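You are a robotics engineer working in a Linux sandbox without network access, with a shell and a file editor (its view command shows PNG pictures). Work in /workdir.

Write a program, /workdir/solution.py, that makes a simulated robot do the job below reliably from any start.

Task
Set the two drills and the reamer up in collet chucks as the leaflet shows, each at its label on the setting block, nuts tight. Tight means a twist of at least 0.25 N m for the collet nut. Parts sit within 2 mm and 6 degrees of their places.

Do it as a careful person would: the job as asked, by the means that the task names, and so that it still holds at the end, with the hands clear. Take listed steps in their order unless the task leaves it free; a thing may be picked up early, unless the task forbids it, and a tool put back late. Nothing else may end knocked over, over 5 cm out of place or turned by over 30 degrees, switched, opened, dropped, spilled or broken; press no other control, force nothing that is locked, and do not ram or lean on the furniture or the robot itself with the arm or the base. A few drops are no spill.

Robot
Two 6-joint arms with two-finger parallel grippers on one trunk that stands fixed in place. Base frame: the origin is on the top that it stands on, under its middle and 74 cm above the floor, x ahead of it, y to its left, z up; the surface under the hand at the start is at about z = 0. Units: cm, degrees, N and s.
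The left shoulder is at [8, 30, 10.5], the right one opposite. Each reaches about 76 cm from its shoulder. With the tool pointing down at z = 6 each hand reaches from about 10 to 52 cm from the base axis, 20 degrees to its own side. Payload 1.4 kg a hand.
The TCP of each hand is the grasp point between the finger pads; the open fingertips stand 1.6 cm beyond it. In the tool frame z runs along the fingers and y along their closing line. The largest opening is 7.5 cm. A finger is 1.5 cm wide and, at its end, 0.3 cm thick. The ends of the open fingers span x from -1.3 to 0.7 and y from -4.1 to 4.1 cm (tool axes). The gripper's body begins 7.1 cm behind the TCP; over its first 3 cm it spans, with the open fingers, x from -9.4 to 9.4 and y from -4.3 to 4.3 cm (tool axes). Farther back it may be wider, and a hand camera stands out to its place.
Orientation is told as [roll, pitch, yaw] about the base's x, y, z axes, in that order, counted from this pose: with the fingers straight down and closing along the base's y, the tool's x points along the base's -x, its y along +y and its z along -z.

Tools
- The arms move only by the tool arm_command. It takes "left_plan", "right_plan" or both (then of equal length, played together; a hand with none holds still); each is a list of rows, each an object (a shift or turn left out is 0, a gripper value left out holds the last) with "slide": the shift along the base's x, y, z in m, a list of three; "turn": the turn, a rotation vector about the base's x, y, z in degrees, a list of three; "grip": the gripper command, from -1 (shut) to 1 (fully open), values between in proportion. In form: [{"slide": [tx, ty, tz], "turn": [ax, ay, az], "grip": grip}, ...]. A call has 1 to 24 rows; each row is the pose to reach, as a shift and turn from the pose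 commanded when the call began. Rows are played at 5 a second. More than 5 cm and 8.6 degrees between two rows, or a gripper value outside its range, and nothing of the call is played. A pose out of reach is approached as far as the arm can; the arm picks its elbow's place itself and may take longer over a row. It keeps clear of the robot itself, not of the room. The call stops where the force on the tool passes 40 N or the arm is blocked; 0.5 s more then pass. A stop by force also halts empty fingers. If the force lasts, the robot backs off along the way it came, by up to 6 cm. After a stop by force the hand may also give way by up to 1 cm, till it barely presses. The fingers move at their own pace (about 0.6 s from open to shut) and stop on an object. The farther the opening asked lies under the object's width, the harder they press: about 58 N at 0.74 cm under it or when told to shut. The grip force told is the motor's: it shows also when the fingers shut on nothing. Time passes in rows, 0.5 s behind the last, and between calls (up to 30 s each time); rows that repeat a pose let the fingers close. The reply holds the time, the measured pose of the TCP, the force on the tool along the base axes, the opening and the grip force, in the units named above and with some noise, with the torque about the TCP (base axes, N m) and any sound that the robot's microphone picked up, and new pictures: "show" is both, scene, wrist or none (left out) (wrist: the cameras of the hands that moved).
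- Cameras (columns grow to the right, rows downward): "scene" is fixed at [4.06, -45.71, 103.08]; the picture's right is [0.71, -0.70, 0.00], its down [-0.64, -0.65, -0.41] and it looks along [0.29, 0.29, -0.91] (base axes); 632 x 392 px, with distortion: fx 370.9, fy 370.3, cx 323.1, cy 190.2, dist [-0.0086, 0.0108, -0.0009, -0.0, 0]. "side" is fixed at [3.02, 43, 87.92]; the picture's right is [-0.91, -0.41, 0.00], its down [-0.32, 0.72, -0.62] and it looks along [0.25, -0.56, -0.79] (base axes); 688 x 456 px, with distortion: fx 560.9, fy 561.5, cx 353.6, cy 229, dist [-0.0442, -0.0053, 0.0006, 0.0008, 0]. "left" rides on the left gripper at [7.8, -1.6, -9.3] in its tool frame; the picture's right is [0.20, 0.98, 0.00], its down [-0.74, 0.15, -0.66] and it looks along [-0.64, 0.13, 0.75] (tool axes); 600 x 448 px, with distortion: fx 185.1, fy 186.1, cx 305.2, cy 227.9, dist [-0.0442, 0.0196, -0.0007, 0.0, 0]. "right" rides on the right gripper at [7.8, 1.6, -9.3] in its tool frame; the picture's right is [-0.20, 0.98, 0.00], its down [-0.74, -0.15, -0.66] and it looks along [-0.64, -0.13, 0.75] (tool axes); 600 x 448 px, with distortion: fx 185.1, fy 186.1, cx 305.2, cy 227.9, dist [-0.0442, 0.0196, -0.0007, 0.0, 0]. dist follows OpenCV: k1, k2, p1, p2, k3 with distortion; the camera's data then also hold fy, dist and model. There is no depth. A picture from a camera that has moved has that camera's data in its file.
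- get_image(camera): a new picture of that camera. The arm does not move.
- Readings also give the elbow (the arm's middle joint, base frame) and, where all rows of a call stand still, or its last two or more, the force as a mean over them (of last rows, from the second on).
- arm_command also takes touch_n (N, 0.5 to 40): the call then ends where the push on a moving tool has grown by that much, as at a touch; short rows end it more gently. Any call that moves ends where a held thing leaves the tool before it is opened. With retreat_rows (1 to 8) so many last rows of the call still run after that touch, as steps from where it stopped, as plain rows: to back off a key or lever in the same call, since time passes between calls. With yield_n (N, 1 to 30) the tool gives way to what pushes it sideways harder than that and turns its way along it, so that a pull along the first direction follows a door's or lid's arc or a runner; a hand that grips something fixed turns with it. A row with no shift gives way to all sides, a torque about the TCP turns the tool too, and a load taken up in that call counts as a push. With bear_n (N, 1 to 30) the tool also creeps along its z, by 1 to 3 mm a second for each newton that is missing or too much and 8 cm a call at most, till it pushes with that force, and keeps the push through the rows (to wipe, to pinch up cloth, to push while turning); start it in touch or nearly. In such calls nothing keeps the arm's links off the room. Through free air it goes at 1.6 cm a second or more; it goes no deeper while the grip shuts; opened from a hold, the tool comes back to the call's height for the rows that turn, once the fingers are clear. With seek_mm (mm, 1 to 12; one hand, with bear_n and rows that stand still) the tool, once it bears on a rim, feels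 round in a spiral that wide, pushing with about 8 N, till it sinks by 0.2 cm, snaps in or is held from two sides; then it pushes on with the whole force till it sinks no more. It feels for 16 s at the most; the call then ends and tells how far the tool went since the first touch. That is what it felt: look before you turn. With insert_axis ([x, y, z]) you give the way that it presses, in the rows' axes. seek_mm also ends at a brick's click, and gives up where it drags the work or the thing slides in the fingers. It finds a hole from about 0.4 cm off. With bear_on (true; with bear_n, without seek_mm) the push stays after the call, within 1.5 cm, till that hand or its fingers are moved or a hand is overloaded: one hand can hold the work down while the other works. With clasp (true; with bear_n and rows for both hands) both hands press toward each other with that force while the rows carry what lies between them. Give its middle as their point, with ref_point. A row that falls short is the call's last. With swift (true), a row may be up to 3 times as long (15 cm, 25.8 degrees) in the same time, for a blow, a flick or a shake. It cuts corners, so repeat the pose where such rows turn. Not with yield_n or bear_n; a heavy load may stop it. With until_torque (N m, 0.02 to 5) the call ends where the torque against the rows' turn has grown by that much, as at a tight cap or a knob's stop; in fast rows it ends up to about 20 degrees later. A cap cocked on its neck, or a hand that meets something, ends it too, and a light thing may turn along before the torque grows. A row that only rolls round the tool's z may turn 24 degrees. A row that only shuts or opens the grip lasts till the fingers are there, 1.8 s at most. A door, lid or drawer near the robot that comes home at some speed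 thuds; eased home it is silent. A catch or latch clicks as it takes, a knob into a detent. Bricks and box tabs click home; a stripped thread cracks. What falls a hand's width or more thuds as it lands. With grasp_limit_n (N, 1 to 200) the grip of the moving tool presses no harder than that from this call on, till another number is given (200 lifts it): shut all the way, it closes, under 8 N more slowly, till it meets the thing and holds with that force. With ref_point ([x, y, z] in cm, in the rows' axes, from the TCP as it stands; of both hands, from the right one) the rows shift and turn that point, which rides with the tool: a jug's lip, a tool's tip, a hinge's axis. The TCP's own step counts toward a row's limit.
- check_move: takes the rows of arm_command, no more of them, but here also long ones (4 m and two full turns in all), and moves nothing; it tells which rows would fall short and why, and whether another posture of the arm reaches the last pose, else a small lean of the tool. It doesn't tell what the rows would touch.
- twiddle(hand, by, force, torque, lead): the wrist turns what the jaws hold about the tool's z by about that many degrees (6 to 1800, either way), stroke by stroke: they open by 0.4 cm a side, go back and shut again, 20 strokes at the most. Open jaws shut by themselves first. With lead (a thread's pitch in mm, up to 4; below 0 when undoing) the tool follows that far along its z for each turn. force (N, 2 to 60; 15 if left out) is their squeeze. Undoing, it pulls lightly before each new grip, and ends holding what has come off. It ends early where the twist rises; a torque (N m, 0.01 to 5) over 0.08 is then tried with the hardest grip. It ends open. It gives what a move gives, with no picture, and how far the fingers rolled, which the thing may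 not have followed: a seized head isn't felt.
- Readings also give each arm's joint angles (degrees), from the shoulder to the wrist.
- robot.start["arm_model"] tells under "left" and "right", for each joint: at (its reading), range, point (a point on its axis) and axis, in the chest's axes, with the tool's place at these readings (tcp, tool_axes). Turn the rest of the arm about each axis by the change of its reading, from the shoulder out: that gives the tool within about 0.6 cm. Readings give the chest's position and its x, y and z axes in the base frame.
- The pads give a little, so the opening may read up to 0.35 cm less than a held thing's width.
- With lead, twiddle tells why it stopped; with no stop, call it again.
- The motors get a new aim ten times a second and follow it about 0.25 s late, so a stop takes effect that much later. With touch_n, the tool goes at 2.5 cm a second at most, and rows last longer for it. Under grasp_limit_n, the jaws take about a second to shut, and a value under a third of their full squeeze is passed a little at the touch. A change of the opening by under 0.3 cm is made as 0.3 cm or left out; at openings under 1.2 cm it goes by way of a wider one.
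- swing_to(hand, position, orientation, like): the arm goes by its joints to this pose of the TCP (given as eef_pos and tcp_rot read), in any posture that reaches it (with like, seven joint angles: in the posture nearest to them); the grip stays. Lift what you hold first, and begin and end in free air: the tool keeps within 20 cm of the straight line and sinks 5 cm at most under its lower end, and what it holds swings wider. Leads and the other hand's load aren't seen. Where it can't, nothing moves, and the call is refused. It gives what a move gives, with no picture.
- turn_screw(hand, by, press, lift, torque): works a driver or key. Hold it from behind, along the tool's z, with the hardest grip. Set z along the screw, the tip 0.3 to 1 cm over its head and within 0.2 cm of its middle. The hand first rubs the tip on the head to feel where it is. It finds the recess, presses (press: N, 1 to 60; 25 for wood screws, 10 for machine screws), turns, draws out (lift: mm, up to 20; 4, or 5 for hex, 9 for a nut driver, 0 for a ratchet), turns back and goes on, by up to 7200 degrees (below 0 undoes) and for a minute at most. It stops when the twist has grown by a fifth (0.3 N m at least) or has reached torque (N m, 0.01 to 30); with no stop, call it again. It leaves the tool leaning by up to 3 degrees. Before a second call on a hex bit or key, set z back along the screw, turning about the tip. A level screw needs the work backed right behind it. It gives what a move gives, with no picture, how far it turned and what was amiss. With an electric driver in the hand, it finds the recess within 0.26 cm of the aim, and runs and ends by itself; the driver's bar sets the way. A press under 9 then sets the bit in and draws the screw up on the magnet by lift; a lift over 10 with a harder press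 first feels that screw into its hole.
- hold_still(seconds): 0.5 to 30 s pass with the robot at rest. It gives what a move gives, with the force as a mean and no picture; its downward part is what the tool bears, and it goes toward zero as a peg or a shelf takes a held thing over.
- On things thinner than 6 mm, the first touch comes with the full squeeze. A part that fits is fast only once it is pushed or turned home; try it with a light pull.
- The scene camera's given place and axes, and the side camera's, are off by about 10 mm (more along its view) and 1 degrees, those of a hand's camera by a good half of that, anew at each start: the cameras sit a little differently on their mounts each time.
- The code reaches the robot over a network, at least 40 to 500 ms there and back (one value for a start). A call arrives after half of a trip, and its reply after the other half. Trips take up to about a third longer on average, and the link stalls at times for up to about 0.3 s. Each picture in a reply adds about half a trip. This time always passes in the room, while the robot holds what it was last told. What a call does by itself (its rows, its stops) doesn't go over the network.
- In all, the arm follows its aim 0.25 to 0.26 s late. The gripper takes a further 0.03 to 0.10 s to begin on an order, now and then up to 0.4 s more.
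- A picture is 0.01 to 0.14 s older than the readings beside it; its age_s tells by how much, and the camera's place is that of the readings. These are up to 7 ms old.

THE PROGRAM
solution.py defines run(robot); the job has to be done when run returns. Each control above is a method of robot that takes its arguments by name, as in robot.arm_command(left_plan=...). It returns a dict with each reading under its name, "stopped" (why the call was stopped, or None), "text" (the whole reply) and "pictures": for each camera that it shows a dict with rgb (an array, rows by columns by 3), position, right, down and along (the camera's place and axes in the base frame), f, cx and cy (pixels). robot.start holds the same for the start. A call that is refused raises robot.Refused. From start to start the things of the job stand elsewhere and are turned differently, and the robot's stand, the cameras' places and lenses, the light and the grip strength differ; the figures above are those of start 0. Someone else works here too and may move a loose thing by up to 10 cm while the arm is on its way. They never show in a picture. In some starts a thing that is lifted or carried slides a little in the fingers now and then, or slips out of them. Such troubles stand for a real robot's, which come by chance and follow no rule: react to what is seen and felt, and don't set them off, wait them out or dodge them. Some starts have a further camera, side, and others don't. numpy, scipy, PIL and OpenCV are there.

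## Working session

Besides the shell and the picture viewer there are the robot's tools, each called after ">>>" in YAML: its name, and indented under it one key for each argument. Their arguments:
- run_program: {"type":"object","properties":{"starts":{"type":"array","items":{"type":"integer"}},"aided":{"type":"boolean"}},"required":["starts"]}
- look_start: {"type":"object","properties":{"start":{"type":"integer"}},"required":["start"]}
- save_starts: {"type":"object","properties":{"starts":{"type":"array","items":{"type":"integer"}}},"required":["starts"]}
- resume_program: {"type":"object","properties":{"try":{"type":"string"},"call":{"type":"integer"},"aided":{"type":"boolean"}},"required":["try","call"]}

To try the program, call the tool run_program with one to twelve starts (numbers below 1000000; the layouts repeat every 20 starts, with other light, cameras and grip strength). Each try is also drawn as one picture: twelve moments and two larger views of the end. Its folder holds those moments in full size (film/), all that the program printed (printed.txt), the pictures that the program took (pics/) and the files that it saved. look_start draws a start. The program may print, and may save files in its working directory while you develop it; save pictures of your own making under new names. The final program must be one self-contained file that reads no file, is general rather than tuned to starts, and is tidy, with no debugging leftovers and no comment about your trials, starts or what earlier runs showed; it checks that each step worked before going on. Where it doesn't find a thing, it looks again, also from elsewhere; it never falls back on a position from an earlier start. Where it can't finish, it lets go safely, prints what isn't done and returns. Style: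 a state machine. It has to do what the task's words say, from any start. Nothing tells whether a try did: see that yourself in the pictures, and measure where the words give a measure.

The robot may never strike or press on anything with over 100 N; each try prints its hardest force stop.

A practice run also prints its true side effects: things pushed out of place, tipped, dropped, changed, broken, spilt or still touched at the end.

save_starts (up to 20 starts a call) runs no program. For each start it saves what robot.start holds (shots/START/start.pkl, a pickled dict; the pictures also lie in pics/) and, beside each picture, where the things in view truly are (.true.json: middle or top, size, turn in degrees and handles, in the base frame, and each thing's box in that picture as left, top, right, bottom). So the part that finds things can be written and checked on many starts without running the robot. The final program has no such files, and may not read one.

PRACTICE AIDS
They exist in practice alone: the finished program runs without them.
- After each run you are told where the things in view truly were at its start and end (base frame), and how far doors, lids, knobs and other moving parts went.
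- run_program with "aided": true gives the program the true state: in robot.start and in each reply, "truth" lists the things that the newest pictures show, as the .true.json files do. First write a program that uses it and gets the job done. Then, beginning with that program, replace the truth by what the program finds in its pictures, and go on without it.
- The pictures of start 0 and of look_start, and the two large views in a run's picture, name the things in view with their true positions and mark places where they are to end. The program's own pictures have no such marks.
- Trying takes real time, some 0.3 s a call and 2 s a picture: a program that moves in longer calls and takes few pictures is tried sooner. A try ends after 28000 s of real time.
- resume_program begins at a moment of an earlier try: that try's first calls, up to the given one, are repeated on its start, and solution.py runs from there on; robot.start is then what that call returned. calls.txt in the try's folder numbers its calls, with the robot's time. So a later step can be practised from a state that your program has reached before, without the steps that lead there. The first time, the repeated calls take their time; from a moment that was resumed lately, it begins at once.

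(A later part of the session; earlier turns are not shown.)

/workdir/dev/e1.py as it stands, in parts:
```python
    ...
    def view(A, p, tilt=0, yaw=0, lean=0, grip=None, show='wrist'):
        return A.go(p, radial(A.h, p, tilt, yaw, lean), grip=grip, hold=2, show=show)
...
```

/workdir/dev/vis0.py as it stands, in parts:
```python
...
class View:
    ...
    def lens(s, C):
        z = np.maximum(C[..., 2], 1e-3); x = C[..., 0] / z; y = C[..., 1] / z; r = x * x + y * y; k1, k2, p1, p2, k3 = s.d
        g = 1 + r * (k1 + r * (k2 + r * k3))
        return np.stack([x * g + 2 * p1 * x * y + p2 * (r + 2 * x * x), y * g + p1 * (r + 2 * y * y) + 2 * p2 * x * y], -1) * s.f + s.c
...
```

```bash
cd /workdir
mkdir -p src && cat > src/10_geometry.py <<'EOF'
import itertools
from dataclasses import dataclass

import cv2
import numpy as np
from scipy.spatial import ConvexHull

# ---------------------------------------------------------------- geometry (cm)

X, Y, Z = np.eye(3)
DEG = np.pi / 180
DOWN = np.diag([-1.0, 1.0, -1.0])


def vec(*values):
    return np.array(values, float)


def norm(v):
    return float(np.linalg.norm(v))


def unit(v):
    return v / max(norm(v), 1e-12)


def cross(a, b):
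    return vec(a[1] * b[2] - a[2] * b[1], a[2] * b[0] - a[0] * b[2], a[0] * b[1] - a[1] * b[0])


def skew(v):
    return np.array([[0, -v[2], v[1]], [v[2], 0, -v[0]], [-v[1], v[0], 0]])


def rotation(vector):
    return cv2.Rodrigues(np.array(vector, float))[0]


def rotation_vector(R):
    sine = vec(R[2, 1] - R[1, 2], R[0, 2] - R[2, 0], R[1, 0] - R[0, 1]) / 2
    cosine = (np.trace(R) - 1) / 2
    if cosine < -0.99:
        return cv2.Rodrigues(np.array(R))[0].ravel()
    return unit(sine) * np.arctan2(norm(sine), cosine)


def about(axis, degrees):
    return rotation(axis * degrees * DEG)


def turning(a, b):
    """The least rotation that takes direction a to direction b."""
    normal = cross(a, b)
    return rotation(unit(normal) * np.arctan2(norm(normal), a @ b))


def angle(a, b):
    return np.arctan2(norm(cross(a, b)), a @ b) / DEG


def bearing(v):
    return np.arctan2(v[1], v[0]) / DEG


def wrap(degrees, period=360):
    return (degrees + period / 2) % period - period / 2


class Pose:
    """A rigid placement: rotation R and position p."""
    __slots__ = ('p', 'R')

    def __init__(self, p=(0, 0, 0), R=None):
        self.p = np.array(p, float)
        self.R = np.eye(3) if R is None else R

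    def __matmul__(self, other):
        if isinstance(other, Pose):
            return Pose(self.p + self.R @ other.p, self.R @ other.R)
        return np.asarray(other, float) @ self.R.T + self.p

    @property
    def inverse(self):
        return Pose(-self.p @ self.R, self.R.T)

    @property
    def axis(self):
        return self.R[:, 2]

    def local(self, points):
        return (points - self.p) @ self.R

    def shifted(self, shift):
        return Pose(self.p + shift, self.R)

    def turned(self, R, centre):
        return Pose(centre + R @ (self.p - centre), R @ self.R)

    def nudged(self, twist):
        """Moved by a small shift and turn, both given in its own axes."""
        return Pose(self.p + self.R @ twist[:3], self.R @ rotation(twist[3:]))

    def toward(self, other, share):
        turn = rotation_vector(other.R @ self.R.T)
        return Pose(self.p + (other.p - self.p) * share, rotation(turn * share) @ self.R)

    def gap(self, other):
        """Distance and angle to another pose."""
        return norm(other.p - self.p), norm(rotation_vector(other.R @ self.R.T)) / DEG

    def twists(self):
        """Matrix taking a twist in its own axes to a twist about the origin."""
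        matrix = np.zeros((6, 6))
        matrix[:3, :3] = matrix[3:, 3:] = self.R
        matrix[:3, 3:] = skew(self.p) @ self.R
        return matrix


class Solid:
    """The convex hull of some corners."""

    def __init__(self, corners):
        self.corners = np.array(corners, float)
        self.planes = np.unique(ConvexHull(self.corners).equations.round(4), axis=0)

    @classmethod
    def box(cls, xs, ys, zs):
        return cls(list(itertools.product(xs, ys, zs)))

    @classmethod
    def cone(cls, r0, z0, r1, z1, sides=16):
        turns = np.arange(sides) * 2 * np.pi / sides
        return cls([(r * np.cos(a), r * np.sin(a), z) for r, z in ((r0, z0), (r1, z1)) for a in turns])

    def distance(self, points):
        return (points @ self.planes[:, :3].T + self.planes[:, 3]).max(-1)

    def hides(self, eye, points, grow):
        """Which points cannot be seen from the eye for this solid."""
        near = self.planes[:, :3] @ eye + self.planes[:, 3] - grow
        far = points @ self.planes[:, :3].T + self.planes[:, 3] - grow
        share = near / np.where(near == far, 1e-9, near - far)
        enter = np.where((near > 0) & (far <= 0), share, 0).max(1)
        leave = np.where((near <= 0) & (far > 0), share, 1).min(1)
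        return ~((near > 0) & (far > 0)).any(1) & (enter < leave)

    def cloud(self, spacing):
        """Points spread over its surface."""
        points = [self.corners]
        for a, b, c in self.corners[ConvexHull(self.corners).simplices]:
            n = int(max(norm(b - a), norm(c - a), norm(c - b)) / spacing * 2) + 1
            points.append([a + (b - a) * i / n + (c - a) * j / n
                           for i in range(n + 1) for j in range(n + 1 - i)])
        points = np.vstack(points)
        return points[np.unique(np.round(points / spacing), axis=0, return_index=True)[1]]


# ---------------------------------------------------------------- the arms' build

SIDES = {'left': 1.0, 'right': -1.0}
UPPER_ARM, FOREARM, WRIST_DROP = 26.4, vec(24.5, 0, 6.0), 7.4
WRIST_TO_TCP = vec(4.4, 0, 16.63)
JOINT_MIN = vec(-148, -88, 2, -88, 2, -118)
JOINT_MAX = vec(173, 118, 175, 88, 178, 118)


def foot(side):
    return vec(6, 30 * side, 0)


def chain(side, q):
    """The tool's pose at these joint angles, and each joint's place and axis."""
    R = about(Z, -side * q[0])
    shoulder = foot(side) + R @ vec(2, 0, 10.5)
    hinge = R[:, 1]
    R = R @ about(Y, q[1])
    elbow = shoulder + R[:, 2] * UPPER_ARM
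    R = R @ about(Y, q[2] - 90)
    knuckle = elbow + R @ FOREARM
    R = R @ about(Y, q[3] - 90)
    wrist, lean = knuckle - R[:, 2] * WRIST_DROP, side * R[:, 0]
    R = R @ about(X, side * (q[4] - 90)) @ about(Z, side * q[5]) @ DOWN
    places = np.array([foot(side), shoulder, elbow, knuckle, wrist, wrist])
    axes = np.array([-side * Z, hinge, hinge, hinge, lean, -side * R[:, 2]])
    return Pose(wrist + R @ WRIST_TO_TCP, R), places, axes


def joints_for(side, tool):
    """The joint angles for a tool pose, or None beyond the arm's length."""
    wrist = tool.p - tool.R @ WRIST_TO_TCP - foot(side)
    swing = bearing(wrist)
    M = about(Z, -swing) @ tool.R @ DOWN
    pitch = np.arctan2(M[0, 2], M[2, 2])
    out = np.hypot(wrist[0], wrist[1]) - 2 + WRIST_DROP * np.sin(pitch)
    up = wrist[2] - 10.5 + WRIST_DROP * np.cos(pitch)
    fore = norm(FOREARM)
    cosine = (out * out + up * up - UPPER_ARM ** 2 - fore ** 2) / (2 * UPPER_ARM * fore)
    if abs(cosine) > 1:
        return None
    bend = np.arccos(cosine)
    shoulder = np.arctan2(out, up) - np.arctan2(fore * np.sin(bend), UPPER_ARM + fore * cosine)
    elbow = bend + np.arctan2(FOREARM[2], FOREARM[0])
    lean = -np.arcsin(np.clip(M[1, 2], -1, 1))
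    roll = np.arctan2(M[1, 0], M[1, 1])
    return vec(-side * swing * DEG, shoulder, elbow, pitch + np.pi - shoulder - elbow,
               np.pi / 2 + side * lean, side * roll) / DEG


def slack(q):
    """Degrees left before a joint's stop, a stretched elbow or a folded wrist."""
    if q is None:
        return -180.0
    return min((q - JOINT_MIN).min(), (JOINT_MAX - q).min(), (q[2] - 25) / 2, 72 - abs(q[4] - 90))


EOF
cat > src/20_shapes.py <<'EOF'
# ---------------------------------------------------------------- what things look like
# An outline is a list of rows: a point, the direction of the edge there (the inside lies
# to its left), and how the colour changes outward (zeros: in any way).

ANY = (0, 0, 0)
DARK = (0.58, 0.58, 0.58)
LIGHT = (-0.58, -0.58, -0.58)
FADES = {'red': (-0.5, 0.6, 0.6), 'blue': (0.8, 0.5, -0.3), 'yellow': (-0.45, -0.1, 0.89)}


def line(a, b, count, change=ANY, trim=0.08):
    a, b = np.array(a, float), np.array(b, float)
    shares = np.linspace(trim, 1 - trim, count)[:, None]
    return np.hstack([a + (b - a) * shares, np.tile(np.r_[unit(b - a), change], (count, 1))])


def ring(radius, z, count, change=ANY, centre=(0, 0), span=(0, 360)):
    a = (span[0] + (span[1] - span[0]) * (np.arange(count) + 0.5) / count) * DEG
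    return np.c_[centre[0] + radius * np.cos(a), centre[1] + radius * np.sin(a), z + 0 * a,
                 -np.sin(a), np.cos(a), 0 * a, np.tile(change, (count, 1))]


def polygon(corners, spacing, change=ANY, trim=0.08):
    corners = np.array(corners, float)
    return np.vstack([line(a, b, int(norm(b - a) / spacing) + 2, change, trim)
                      for a, b in zip(corners, np.roll(corners, -1, 0))])


def rectangle(xs, ys, z, spacing, change=ANY, trim=0.08):
    corners = [(xs[0], ys[0], z), (xs[1], ys[0], z), (xs[1], ys[1], z), (xs[0], ys[1], z)]
    return polygon(corners, spacing, change, trim)


def flanks(eye, r0, z0, r1, z1, count, change=ANY):
    """The two sides of a cone's silhouette."""
    cosine = (r0 + (r1 - r0) / (z1 - z0) * (eye[2] - z0)) / max(np.hypot(eye[0], eye[1]), 1e-6)
    if abs(cosine) > 0.95:
        return np.zeros((0, 9))
    sides = []
    for sign in (1, -1):
        a = np.arctan2(eye[1], eye[0]) + sign * np.arccos(cosine)
        ends = [(r * np.cos(a), r * np.sin(a), z) for r, z in ((r0, z0), (r1, z1))]
        sides.append(line(*ends[::sign], count, change, 0.12))
    return np.vstack(sides)


class Shape:
    """Solids, fixed edges and round flanks; z is the axis and the origin is at the bottom."""

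    def __init__(self, solids, edges, cones=(), rims=()):
        self.solids, self.cones = solids, cones
        self.edges = np.vstack(edges)
        self.rims = np.vstack(rims) if rims else np.zeros((0, 9))
        self.corners = np.vstack([solid.corners for solid in solids])
        self.centre = (self.corners.min(0) + self.corners.max(0)) / 2
        self.reach = np.linalg.norm(self.corners - self.centre, axis=1).max()
        self.height = self.corners[:, 2].max()
        self.cloud = np.vstack([solid.cloud(0.6 if self.reach < 16 else 1.5) for solid in solids])

    def outline(self, eye):
        """Rims count only where they are silhouette: the side faces one way, the end the other."""
        outward = np.cross(self.rims[:, 3:6], Z)
        sight = eye - self.rims[:, :3]
        upward = np.where(self.rims[:, 2] > self.rims[:, 2].mean(), 1, -1) if len(self.rims) else 1
        end_seen = sight[:, 2] * upward > 0
        rims = self.rims[((outward * sight).sum(1) > 0) != end_seen].copy()
        rims[eye[2] < rims[:, 2], 3:6] *= -1
        return np.vstack([self.edges, rims] + [flanks(eye, *cone) for cone in self.cones])


SOCKET_PITCH, BLOCK_TOP = 8.5, 4.8
COLOURS = ('red', 'blue', 'yellow')
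SHANK, CHUCK_LENGTH, COLLET_LENGTH, TOOL_LENGTH, NUT_HEIGHT = 4.0, 9.0, 3.5, 10.5, 2.5


def square_centre(k):
    return vec((k - 1) * SOCKET_PITCH - 3.02, -3.94, BLOCK_TOP)


class BlockShape(Shape):
    RAILS, RAIL_TOP = ((-2.92, -2.22), (2.22, 2.92)), 5.6

    def __init__(self):
        xs, ys = (-13, 13), (-4.95, 3.35)
        solids = [Solid.box(xs, ys, (0, BLOCK_TOP)), Solid.box((-16.2, 16.2), (-2.6, 1.6), (0, 1.2))]
        solids += [Solid.box((-12.8, 12.8), rail, (BLOCK_TOP, self.RAIL_TOP)) for rail in self.RAILS]
        edges = [rectangle(xs, ys, BLOCK_TOP, 1.0)]
        for k, colour in enumerate(COLOURS):
            x, y, z = square_centre(k)
            edges.append(ring(1.02, z, 14, centre=((k - 1) * SOCKET_PITCH, 0)))
            edges.append(rectangle((x - 0.75, x + 0.75), (y - 0.82, y + 0.82), z, 0.6, FADES[colour], 0.2))
        super().__init__(solids, edges)

    def outline(self, eye):
        rails = []
        for front, back in self.RAILS:
            low = BLOCK_TOP if eye[1] < front else self.RAIL_TOP
            high = BLOCK_TOP if eye[1] > back else self.RAIL_TOP
            rails += [line((-12.8, front, low), (12.8, front, low), 22, DARK, 0.03),
                      line((12.8, back, high), (-12.8, back, high), 22, DARK, 0.03)]
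        return np.vstack([self.edges] + rails)


def chuck_shape():
    half = np.arcsin(2.1 / 2.5) / DEG
    x, top = 2.5 * np.cos(half * DEG), 5.5
    arcs = ((-half, half), (180 - half, 180 + half))
    rim = [(2.5 * np.cos(a * DEG), 2.5 * np.sin(a * DEG)) for arc in arcs for a in np.linspace(*arc, 7)]
    solids = [Solid.cone(0.9, 0, 0.9, SHANK), Solid([(*xy, z) for xy in rim for z in (SHANK, top)]),
              Solid.cone(1.6, top, 1.56, CHUCK_LENGTH)]
    rims = [ring(2.5, z, 11, DARK, span=arc) for z in (SHANK, top) for arc in arcs]
    rims += [line((s * x, s * 2.1, z), (-s * x, s * 2.1, z), 5, DARK) for z in (SHANK, top) for s in (1, -1)]
    edges = [ring(0.88, 0, 12), ring(1.55, CHUCK_LENGTH, 22), ring(1.24, CHUCK_LENGTH, 18),
             ring(1.6, top, 16, LIGHT)]
    return Shape(solids, edges, [(0.9, 0, 0.9, SHANK, 7), (1.6, top, 1.57, CHUCK_LENGTH, 7)], rims)


def collet_shape(bore):
    solids = [Solid.cone(0.87, 0, 1.27, 3.1), Solid.cone(1.28, 3.1, 1.13, COLLET_LENGTH)]
    edges = [ring(1.13, COLLET_LENGTH, 18), ring(bore + 0.11, COLLET_LENGTH, 12), ring(1.28, 3.13, 18),
             ring(0.87, 0, 10)]
    return Shape(solids, edges, [(0.87, 0, 1.27, 3.1, 5)])


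def tool_shape(radius):
    return Shape([Solid.cone(radius, 0, radius, TOOL_LENGTH, 8)], [ring(radius, 0, 8)],
                 [(radius, 0, radius, 5.5, 12), (radius, 5.5, radius, 10, 8)])


def nut_shape():
    return Shape([Solid.cone(2.03, 0, 2.03, NUT_HEIGHT - 0.15)], [ring(0.84, NUT_HEIGHT, 14)],
                 [(2.02, 0, 2.02, 2.35, 5, DARK)], [ring(2.02, 0, 30, DARK), ring(2.02, 2.35, 30)])


def chuck_stand_shape():
    xs, ys = (-11, 11), (-3.5, 3.5)
    edges = [rectangle(xs, ys, 4.6, 1.0), rectangle(xs, ys, 0, 1.5)]
    edges += [ring(1.06, 4.6, 12, DARK, (x, 0)) for x in (-7.74, 0, 7.74)]
    return Shape([Solid.box(xs, ys, (0, 4.6))], edges)


def tool_stand_shape():
    xs = (-9.5, 9.5)
    edges = [rectangle(xs, (0, 5.5), 3.4, 1.2), rectangle(xs, (-5.5, 0), 1.53, 1.2)]
    edges += [ring(1.08, 1.53, 12, DARK, (x, -3)) for x in (-6.2, 0, 6.2)]
    return Shape([Solid.box(xs, (0, 5.5), (0, 3.4)), Solid.box(xs, (-5.5, 5.5), (0, 1.53))], edges)


BLOCK, CHUCK, NUT = BlockShape(), chuck_shape(), nut_shape()
CHUCK_STAND, TOOL_STAND = chuck_stand_shape(), tool_stand_shape()
TOOL_RADII = (0.6, 0.4, 0.5)
COLLETS = [collet_shape(radius) for radius in TOOL_RADII]
TOOLS = [tool_shape(radius) for radius in TOOL_RADII]


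class HandShape:
    """The gripper in the tool frame; the left one mirrors the right."""
    # Finger (-1 or 1), the ends of a silhouette edge, points on it, least opening that shows it.
    EDGES = ((-1, (0.77, -2.0, -4.64), (0.77, -0.68, -1.47), 10, 0),
             (-1, (0.75, -0.54, -0.72), (0.76, -0.21, 1.08), 5, 0),
             (-1, (0.63, -2.29, -6.51), (0.65, -2.27, -5.1), 5, 0),
             (-1, (-1.15, -0.01, 0.71), (-4.85, -0.23, -3.4), 10, 3),
             (-1, (0.61, -0.07, 1.42), (0.5, -0.05, 1.48), 2, 3),
             (1, (0.74, 0.19, 1.08), (0.73, 0.52, -0.73), 5, 0),
             (1, (0.75, 0.67, -1.48), (0.77, 2.39, -5.66), 12, 0),
             (1, (-6.05, 0.22, -4.68), (-1.1, -0.1, 0.71), 10, 6),
             (1, (0.6, -0.05, 1.42), (0.7, 0.1, 1.35), 2, 3),
             (1, (0.0, 2.29, -6.27), (-3.0, 2.32, -6.25), 6, 6))
    TIP = Solid([(0.75, 0, 1.55), (0.75, 0.2, 1.55), (-0.4, 0, 1.55), (-0.4, 0.2, 1.55),
                 (0.75, 0, -1.1), (0.75, 0.6, -1.1), (-2.8, 0, -1.1), (-2.8, 0.6, -1.1)])
    ROOT = Solid([(0.75, 0, -1.1), (0.75, 0.6, -1.1), (-2.8, 0, -1.1), (-2.8, 0.6, -1.1),
                  (0.75, 2.4, -5.3), (-6.6, 2.4, -5.3), (-6.6, 0, -5.3),
                  (0.75, 0, -7.2), (0.75, 2.4, -7.2), (-8, 0, -7.2), (-8, 2.4, -7.2)])
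    BODY = (Solid.box((-9.5, 0.8), (-4.4, 4.4), (-10.2, -6.3)), Solid.box((-7.5, -1.3), (-3.1, 3.1), (-20, -10)))

    def __init__(self, side):
        self.mirror = vec(1, -side, 1)
        self.width = 7.5
        self.centre = vec(0, 0, -2)

    def outline(self, eye):
        rows = []
        for finger, a, b, count, least in self.EDGES:
            if self.width >= least:
                ends = (np.array([b, a]) + finger * self.width / 2 * Y) * self.mirror
                rows.append(line(*ends[::int(self.mirror[1])], count, DARK, 0))
        return np.vstack(rows)

    @staticmethod
    def folded(points, width):
        """Tool-frame points as seen from the nearer finger."""
        return np.c_[points[:, 0], np.abs(points[:, 1]) - width / 2, points[:, 2]]

    def hides(self, eye, points, grow):
        hidden = np.any([solid.hides(eye, points, grow) for solid in self.BODY], 0)
        for finger in (1, -1):
            flip, shift = vec(1, finger, 1), self.width / 2 * Y
            for solid in (self.TIP, self.ROOT):
                hidden |= solid.hides(eye * flip - shift, points * flip - shift, grow)
        return hidden


EOF
cat > src/30_vision.py <<'EOF'
# ---------------------------------------------------------------- pictures

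class View:
    """One picture with its lens."""

    def __init__(self, camera, picture):
        self.camera = camera
        self.image = np.asarray(picture['rgb'], np.float32)
        self.image = self.image * (110 / max(np.percentile(self.image.max(2), 60), 20))
        self.size = vec(self.image.shape[1], self.image.shape[0])
        self.focal = vec(picture['f'], picture.get('fy', picture['f']))
        self.middle = vec(picture['cx'], picture['cy'])
        self.dist = np.array(picture.get('dist', np.zeros(5)), float)
        self.blurs = {0: self.image}

    def blurred(self, sigma):
        if sigma not in self.blurs:
            self.blurs[sigma] = cv2.GaussianBlur(self.image, (0, 0), sigma)
        return self.blurs[sigma]

    def pixels(self, points):
        """Where points given in the camera's frame appear."""
        depth = np.maximum(points[..., 2], 0.01)
        x, y = np.clip(points[..., 0] / depth, -4, 4), np.clip(points[..., 1] / depth, -4, 4)
        k1, k2, p1, p2, k3 = self.dist
        r = x * x + y * y
        bent = np.minimum(r, 4.5)
        scale = 1 + bent * (k1 + bent * (k2 + bent * k3))
        return np.stack([x * scale + 2 * p1 * x * y + p2 * (r + 2 * x * x),
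                         y * scale + p1 * (r + 2 * y * y) + 2 * p2 * x * y], -1) * self.focal + self.middle

    def frames(self, points, border=4):
        """Which points given in the camera's frame fall inside the picture."""
        uv = self.pixels(points)
        ahead = (points[..., 2] > 2) & (np.abs(points[..., :2]).max(-1) < 2 * points[..., 2])
        return ahead & (uv > border).all(-1) & (uv < self.size - 1 - border).all(-1)

    def rays(self, uv):
        matrix = np.array([[self.focal[0], 0, self.middle[0]], [0, self.focal[1], self.middle[1]], [0, 0, 1]])
        flat = cv2.undistortPointsIter(np.asarray(uv, float).reshape(-1, 1, 2), matrix, self.dist,
                                       None, None, (3, 30, 1e-5))[:, 0]
        return np.c_[flat, np.ones(len(flat))]


def sample(image, uv):
    """The image's values at any array of pixel places."""
    flat = np.asarray(uv, np.float32).reshape(-1, 2)
    grid = np.resize(flat, (len(flat) // 1024 + 1, 1024, 2))
    values = cv2.remap(image, grid, None, cv2.INTER_LINEAR, borderMode=cv2.BORDER_REPLICATE)
    return values.reshape(-1, *image.shape[2:])[:len(flat)].reshape(uv.shape[:-1] + image.shape[2:])


def contrast(step, change):
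    """How well colour steps across edges agree with the expected change."""
    signed = np.maximum(np.einsum('...c,...c', step, change), 0)
    return np.where(change.any(-1), signed, np.sqrt(np.einsum('...c,...c', step, step)))


@dataclass
class Fit:
    """A shape laid over a picture."""
    pose: Pose                 # of the shape, in the camera's frame
    offset: np.ndarray         # from the expected pose, in units of its uncertainty
    information: np.ndarray    # what the edges tell about that offset
    support: float             # the share of its outline that lies on edges
    length: float              # of the outline in view, in pixels

    @property
    def merit(self):
        return self.support - 0.004 * self.offset @ self.offset


class Aligner:
    """Fits a shape's outline to a picture, starting from an uncertain pose."""

    def __init__(self, view, shape, pose, spread, hidden):
        self.view, self.shape, self.pose, self.spread, self.hidden = view, shape, pose, spread, hidden

    def placed(self, offset):
        return self.pose.nudged(self.spread @ offset)

    def seen_edges(self, pose):
        edges = self.shape.outline(pose.local(np.zeros(3)))
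        edges = edges[self.view.frames(pose @ edges[:, :3])]
        return edges[~self.hidden(pose, edges[:, :3])] if len(edges) else edges

    def project(self, pose, edges):
        """Pixels, outward normals, pixels per cm along the edge, and pixel motion per offset."""
        steps = np.concatenate([np.zeros((1, len(edges), 3)), edges[None, :, 3:6],
                                np.broadcast_to(np.eye(3)[:, None], (3, len(edges), 3))])
        uv = self.view.pixels(pose @ (edges[:, :3] + 0.01 * steps))
        along, slide = (uv[1] - uv[0]) * 100, (uv[2:] - uv[0]).transpose(1, 2, 0) * 100
        scale = np.linalg.norm(along, axis=1) + 1e-9
        normals = np.c_[-along[:, 1], along[:, 0]] / scale[:, None]
        motion = np.concatenate([slide, np.cross(edges[:, None, :3], slide)], 2) @ self.spread
        return uv[0], normals, scale, motion

    def search(self, edges, doubt, keep):
        """The most promising offsets, by sampling from coarse to fine."""
        edges = edges[::len(edges) // 130 + 1]
        uv, normals, _, motion = self.project(self.pose, edges)
        across = np.einsum('nk,nkj->nj', normals, motion)
        rng = np.random.default_rng(0)
        offsets = rng.standard_normal((int(np.clip(30 * doubt ** 2, 200, 2500)), 6)) * 1.3
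        offsets[0] = 0
        for blur in [b for b in (3, 2) if doubt > 2 * b] + [1.2, 1.2]:
            places = uv + np.einsum('nkj,sj->snk', motion, offsets)
            image = self.view.blurred(blur)
            step = contrast(sample(image, places + normals * blur) - sample(image, places - normals * blur),
                            edges[:, 6:])
            score = (step / (step + 10)).mean(1) - 0.003 * (offsets ** 2).sum(1)
            best = []
            for i in np.argsort(-score)[:300]:
                if all(np.abs(across @ (offsets[i] - other)).mean() > 0.6 * blur for other in best):
                    best.append(offsets[i])
                    if len(best) == 10:
                        break
            local = np.linalg.cholesky(np.linalg.inv(np.eye(6) + across.T @ across / len(uv) / (0.5 * blur) ** 2))
            offsets = np.vstack([best, np.repeat(best, 50, 0) + rng.standard_normal((50 * len(best), 6)) @ local.T])
        return best[:keep]

    def nearest_edges(self, uv, normals, change, sigma):
        """For each point the distance to the likeliest edge along its normal, and that edge's weight."""
        reach = int(max(5 * sigma, 5)) + 2
        steps = np.arange(-reach, reach + 1) * 0.5
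        places = uv[:, None] + steps[:, None] * normals[:, None]
        along = (normals[:, ::-1] * (1, -1))[:, None]
        profile = sample(self.view.image, np.stack([places - along, places, places + along])).mean(0)
        slope = contrast(profile[:, 2:] - profile[:, :-2], change[:, None])
        before, peak, after, steps = slope[:, :-2], slope[:, 1:-1], slope[:, 2:], steps[2:-2]
        score = ((peak >= before) & (peak > after)) * peak / (peak + 12) * np.exp(-0.5 * (steps / sigma) ** 2)
        at = np.arange(len(uv)), score.argmax(1)
        before, peak, after = before[at], peak[at], after[at]
        distance = steps[at[1]] + np.clip(0.25 * (before - after) / np.minimum(before - 2 * peak + after, -1e-6), -1, 1)
        return distance, (score[at] > 0) * peak ** 2 / (peak ** 2 + 40)

    def refine(self, offset, sigmas):
        edges = self.seen_edges(self.placed(offset))
        if len(edges) < 8:
            return None
        for sigma in sigmas:
            uv, normals, _, motion = self.project(self.placed(offset), edges)
            distance, weight = self.nearest_edges(uv, normals, edges[:, 6:], sigma)
            gaps = np.linalg.norm(np.diff(uv, axis=0), axis=1)
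            span = np.minimum(np.minimum(np.r_[gaps, 6], np.r_[6, gaps]), 6) + 0.01
            weight = weight / (1 + (distance / (0.7 * sigma)) ** 2) ** 2
            trust = weight * span / max(12, span.sum() / 40) / 0.25 ** 2
            across = np.einsum('nk,nkj->nj', normals, motion)
            information = across.T @ (across * trust[:, None])
            offset = offset + np.linalg.solve(information + np.eye(6), across.T @ (trust * distance) - offset)
        return Fit(self.placed(offset), offset, information, (weight @ span) / span.sum(), span.sum())

    def run(self, tries=3):
        edges = self.seen_edges(self.pose)
        if len(edges) < 8:
            return None
        _, normals, _, motion = self.project(self.pose, edges)
        doubt = np.sqrt((np.einsum('nk,nkj->nj', normals, motion) ** 2).sum(1).mean())
        starts = self.search(edges, doubt, tries) if doubt > 1.0 else [np.zeros(6)]
        fits = [self.refine(start, (2, 1.5, 1.2, 1, 1)) for start in starts]
        return max(filter(None, fits), key=lambda fit: fit.merit, default=None)


EOF
cat > src/40_belief.py <<'EOF'
# ---------------------------------------------------------------- what is believed about the cell

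def spread_of(shift, turn):
    """Standard deviations of a pose: cm and degrees, one number or three each."""
    return np.r_[np.broadcast_to(shift, 3), np.broadcast_to(turn, 3) * DEG]


class Filter:
    """One Kalman filter over the errors of the arms, the cameras and every thing's pose."""

    def __init__(self):
        self.covariance = np.zeros((0, 0))
        self.members = []

    def enrol(self, member, deviations):
        start = len(self.covariance)
        member.slot = slice(start, start + len(deviations))
        self.covariance = np.pad(self.covariance, (0, len(deviations)))
        self.members.append(member)
        self.reset(member.slot, deviations)

    def reset(self, slot, deviations, kept=0.0):
        self.covariance[slot] *= kept
        self.covariance[:, slot] *= kept
        self.loosen(slot, np.asarray(deviations) * np.sqrt(1 - kept * kept))

    def loosen(self, slot, deviations):
        self.covariance[slot, slot] += np.diag(np.square(deviations))

    def blank(self):
        return np.zeros((6, len(self.covariance)))

    def spread(self, jacobian):
        return np.linalg.cholesky(jacobian @ self.covariance @ jacobian.T + np.diag([1e-6] * 3 + [1e-8] * 3))

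    def absorb(self, jacobian, spread, fit):
        gain = np.linalg.solve(spread, jacobian @ self.covariance).T
        correction = gain @ fit.offset
        self.covariance -= gain @ (np.eye(6) - np.linalg.inv(np.eye(6) + fit.information)) @ gain.T
        for member in self.members:
            member.correct(correction[member.slot])


class Thing:
    """A rigid thing, placed in the base frame or carried by an arm."""

    def __init__(self, kalman, name, shape, pose, deviations):
        self.kalman, self.name, self.shape = kalman, name, shape
        self.placement, self.carrier = pose, None
        kalman.enrol(self, deviations)

    @property
    def pose(self):
        return self.carrier.pose @ self.placement if self.carrier else self.placement

    @property
    def centre(self):
        return self.pose @ self.shape.centre

    def put(self, placement, deviations, carrier=None):
        self.placement, self.carrier = placement, carrier
        self.kalman.reset(self.slot, deviations)

    def correct(self, twist):
        self.placement = self.placement.nudged(twist)

    def jacobian(self):
        matrix = self.carrier.jacobian() if self.carrier else self.kalman.blank()
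        matrix[:, self.slot] = self.pose.twists()
        return matrix


class Linkage:
    """Where a hand truly is, given its joint readings: a shifted foot, offsets, sag and play."""
    SAG = vec(0, 0.3, 0, -0.35, -0.3, -0.08)
    SAG_FREE = vec(0, 0, 100, 70, 90, 0)
    PLAY = vec(0.13, 0.1, 0.1, 0.14, 0.14, 0.16)

    def __init__(self, kalman, side):
        self.kalman, self.side = kalman, side
        self.errors = np.r_[np.zeros(12), self.SAG, np.zeros(6)]
        self.q = self.pose = None
        kalman.enrol(self, np.r_[spread_of((0.7, 0.5, 0.25), (0.4, 0.7, 0.3)),
                                 0.7, 0.7, 0.7, 1.6, 1.6, 1.6, np.full(6, 0.15), self.PLAY])

    def solve(self, q):
        e = self.errors
        tool, places, axes = chain(self.side, q + e[6:12] + e[12:18] * (q - self.SAG_FREE) * DEG + e[18:])
        base = Pose(foot(self.side) + e[:3], rotation(e[3:6])) @ Pose(-foot(self.side))
        return base @ tool, base @ places, axes @ base.R.T

    def move_to(self, q):
        if self.q is not None and np.abs(q - self.q).max() > 0.05:
            kept = 0.8 * np.exp(-np.abs(q - self.q).max() / 20)
            self.errors[18:] *= kept
            self.kalman.reset(slice(self.slot.stop - 6, self.slot.stop), self.PLAY, kept)
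        self.q = q
        self.correct(0)

    def correct(self, step):
        self.errors += step
        self.pose, self.places, self.axes = self.solve(self.q)

    def jacobian(self):
        joints = np.vstack([np.cross(self.places, self.axes).T, self.axes.T]) * DEG
        matrix = self.kalman.blank()
        matrix[:, self.slot] = np.hstack([Pose(foot(self.side)).twists(), joints,
                                          joints * (self.q - self.SAG_FREE) * DEG, joints])
        return matrix

    def joints_for(self, tool):
        """The joint readings at which the hand truly has this pose, or None."""
        e = self.errors
        base = Pose(foot(self.side) + e[:3], rotation(e[3:6])) @ Pose(-foot(self.side))
        q = joints_for(self.side, base.inverse @ tool)
        if q is None:
            return None
        return q - e[6:12] - e[12:18] * (q - e[6:12] - self.SAG_FREE) * DEG - e[18:]


EOF
```

```text
(no output)
```

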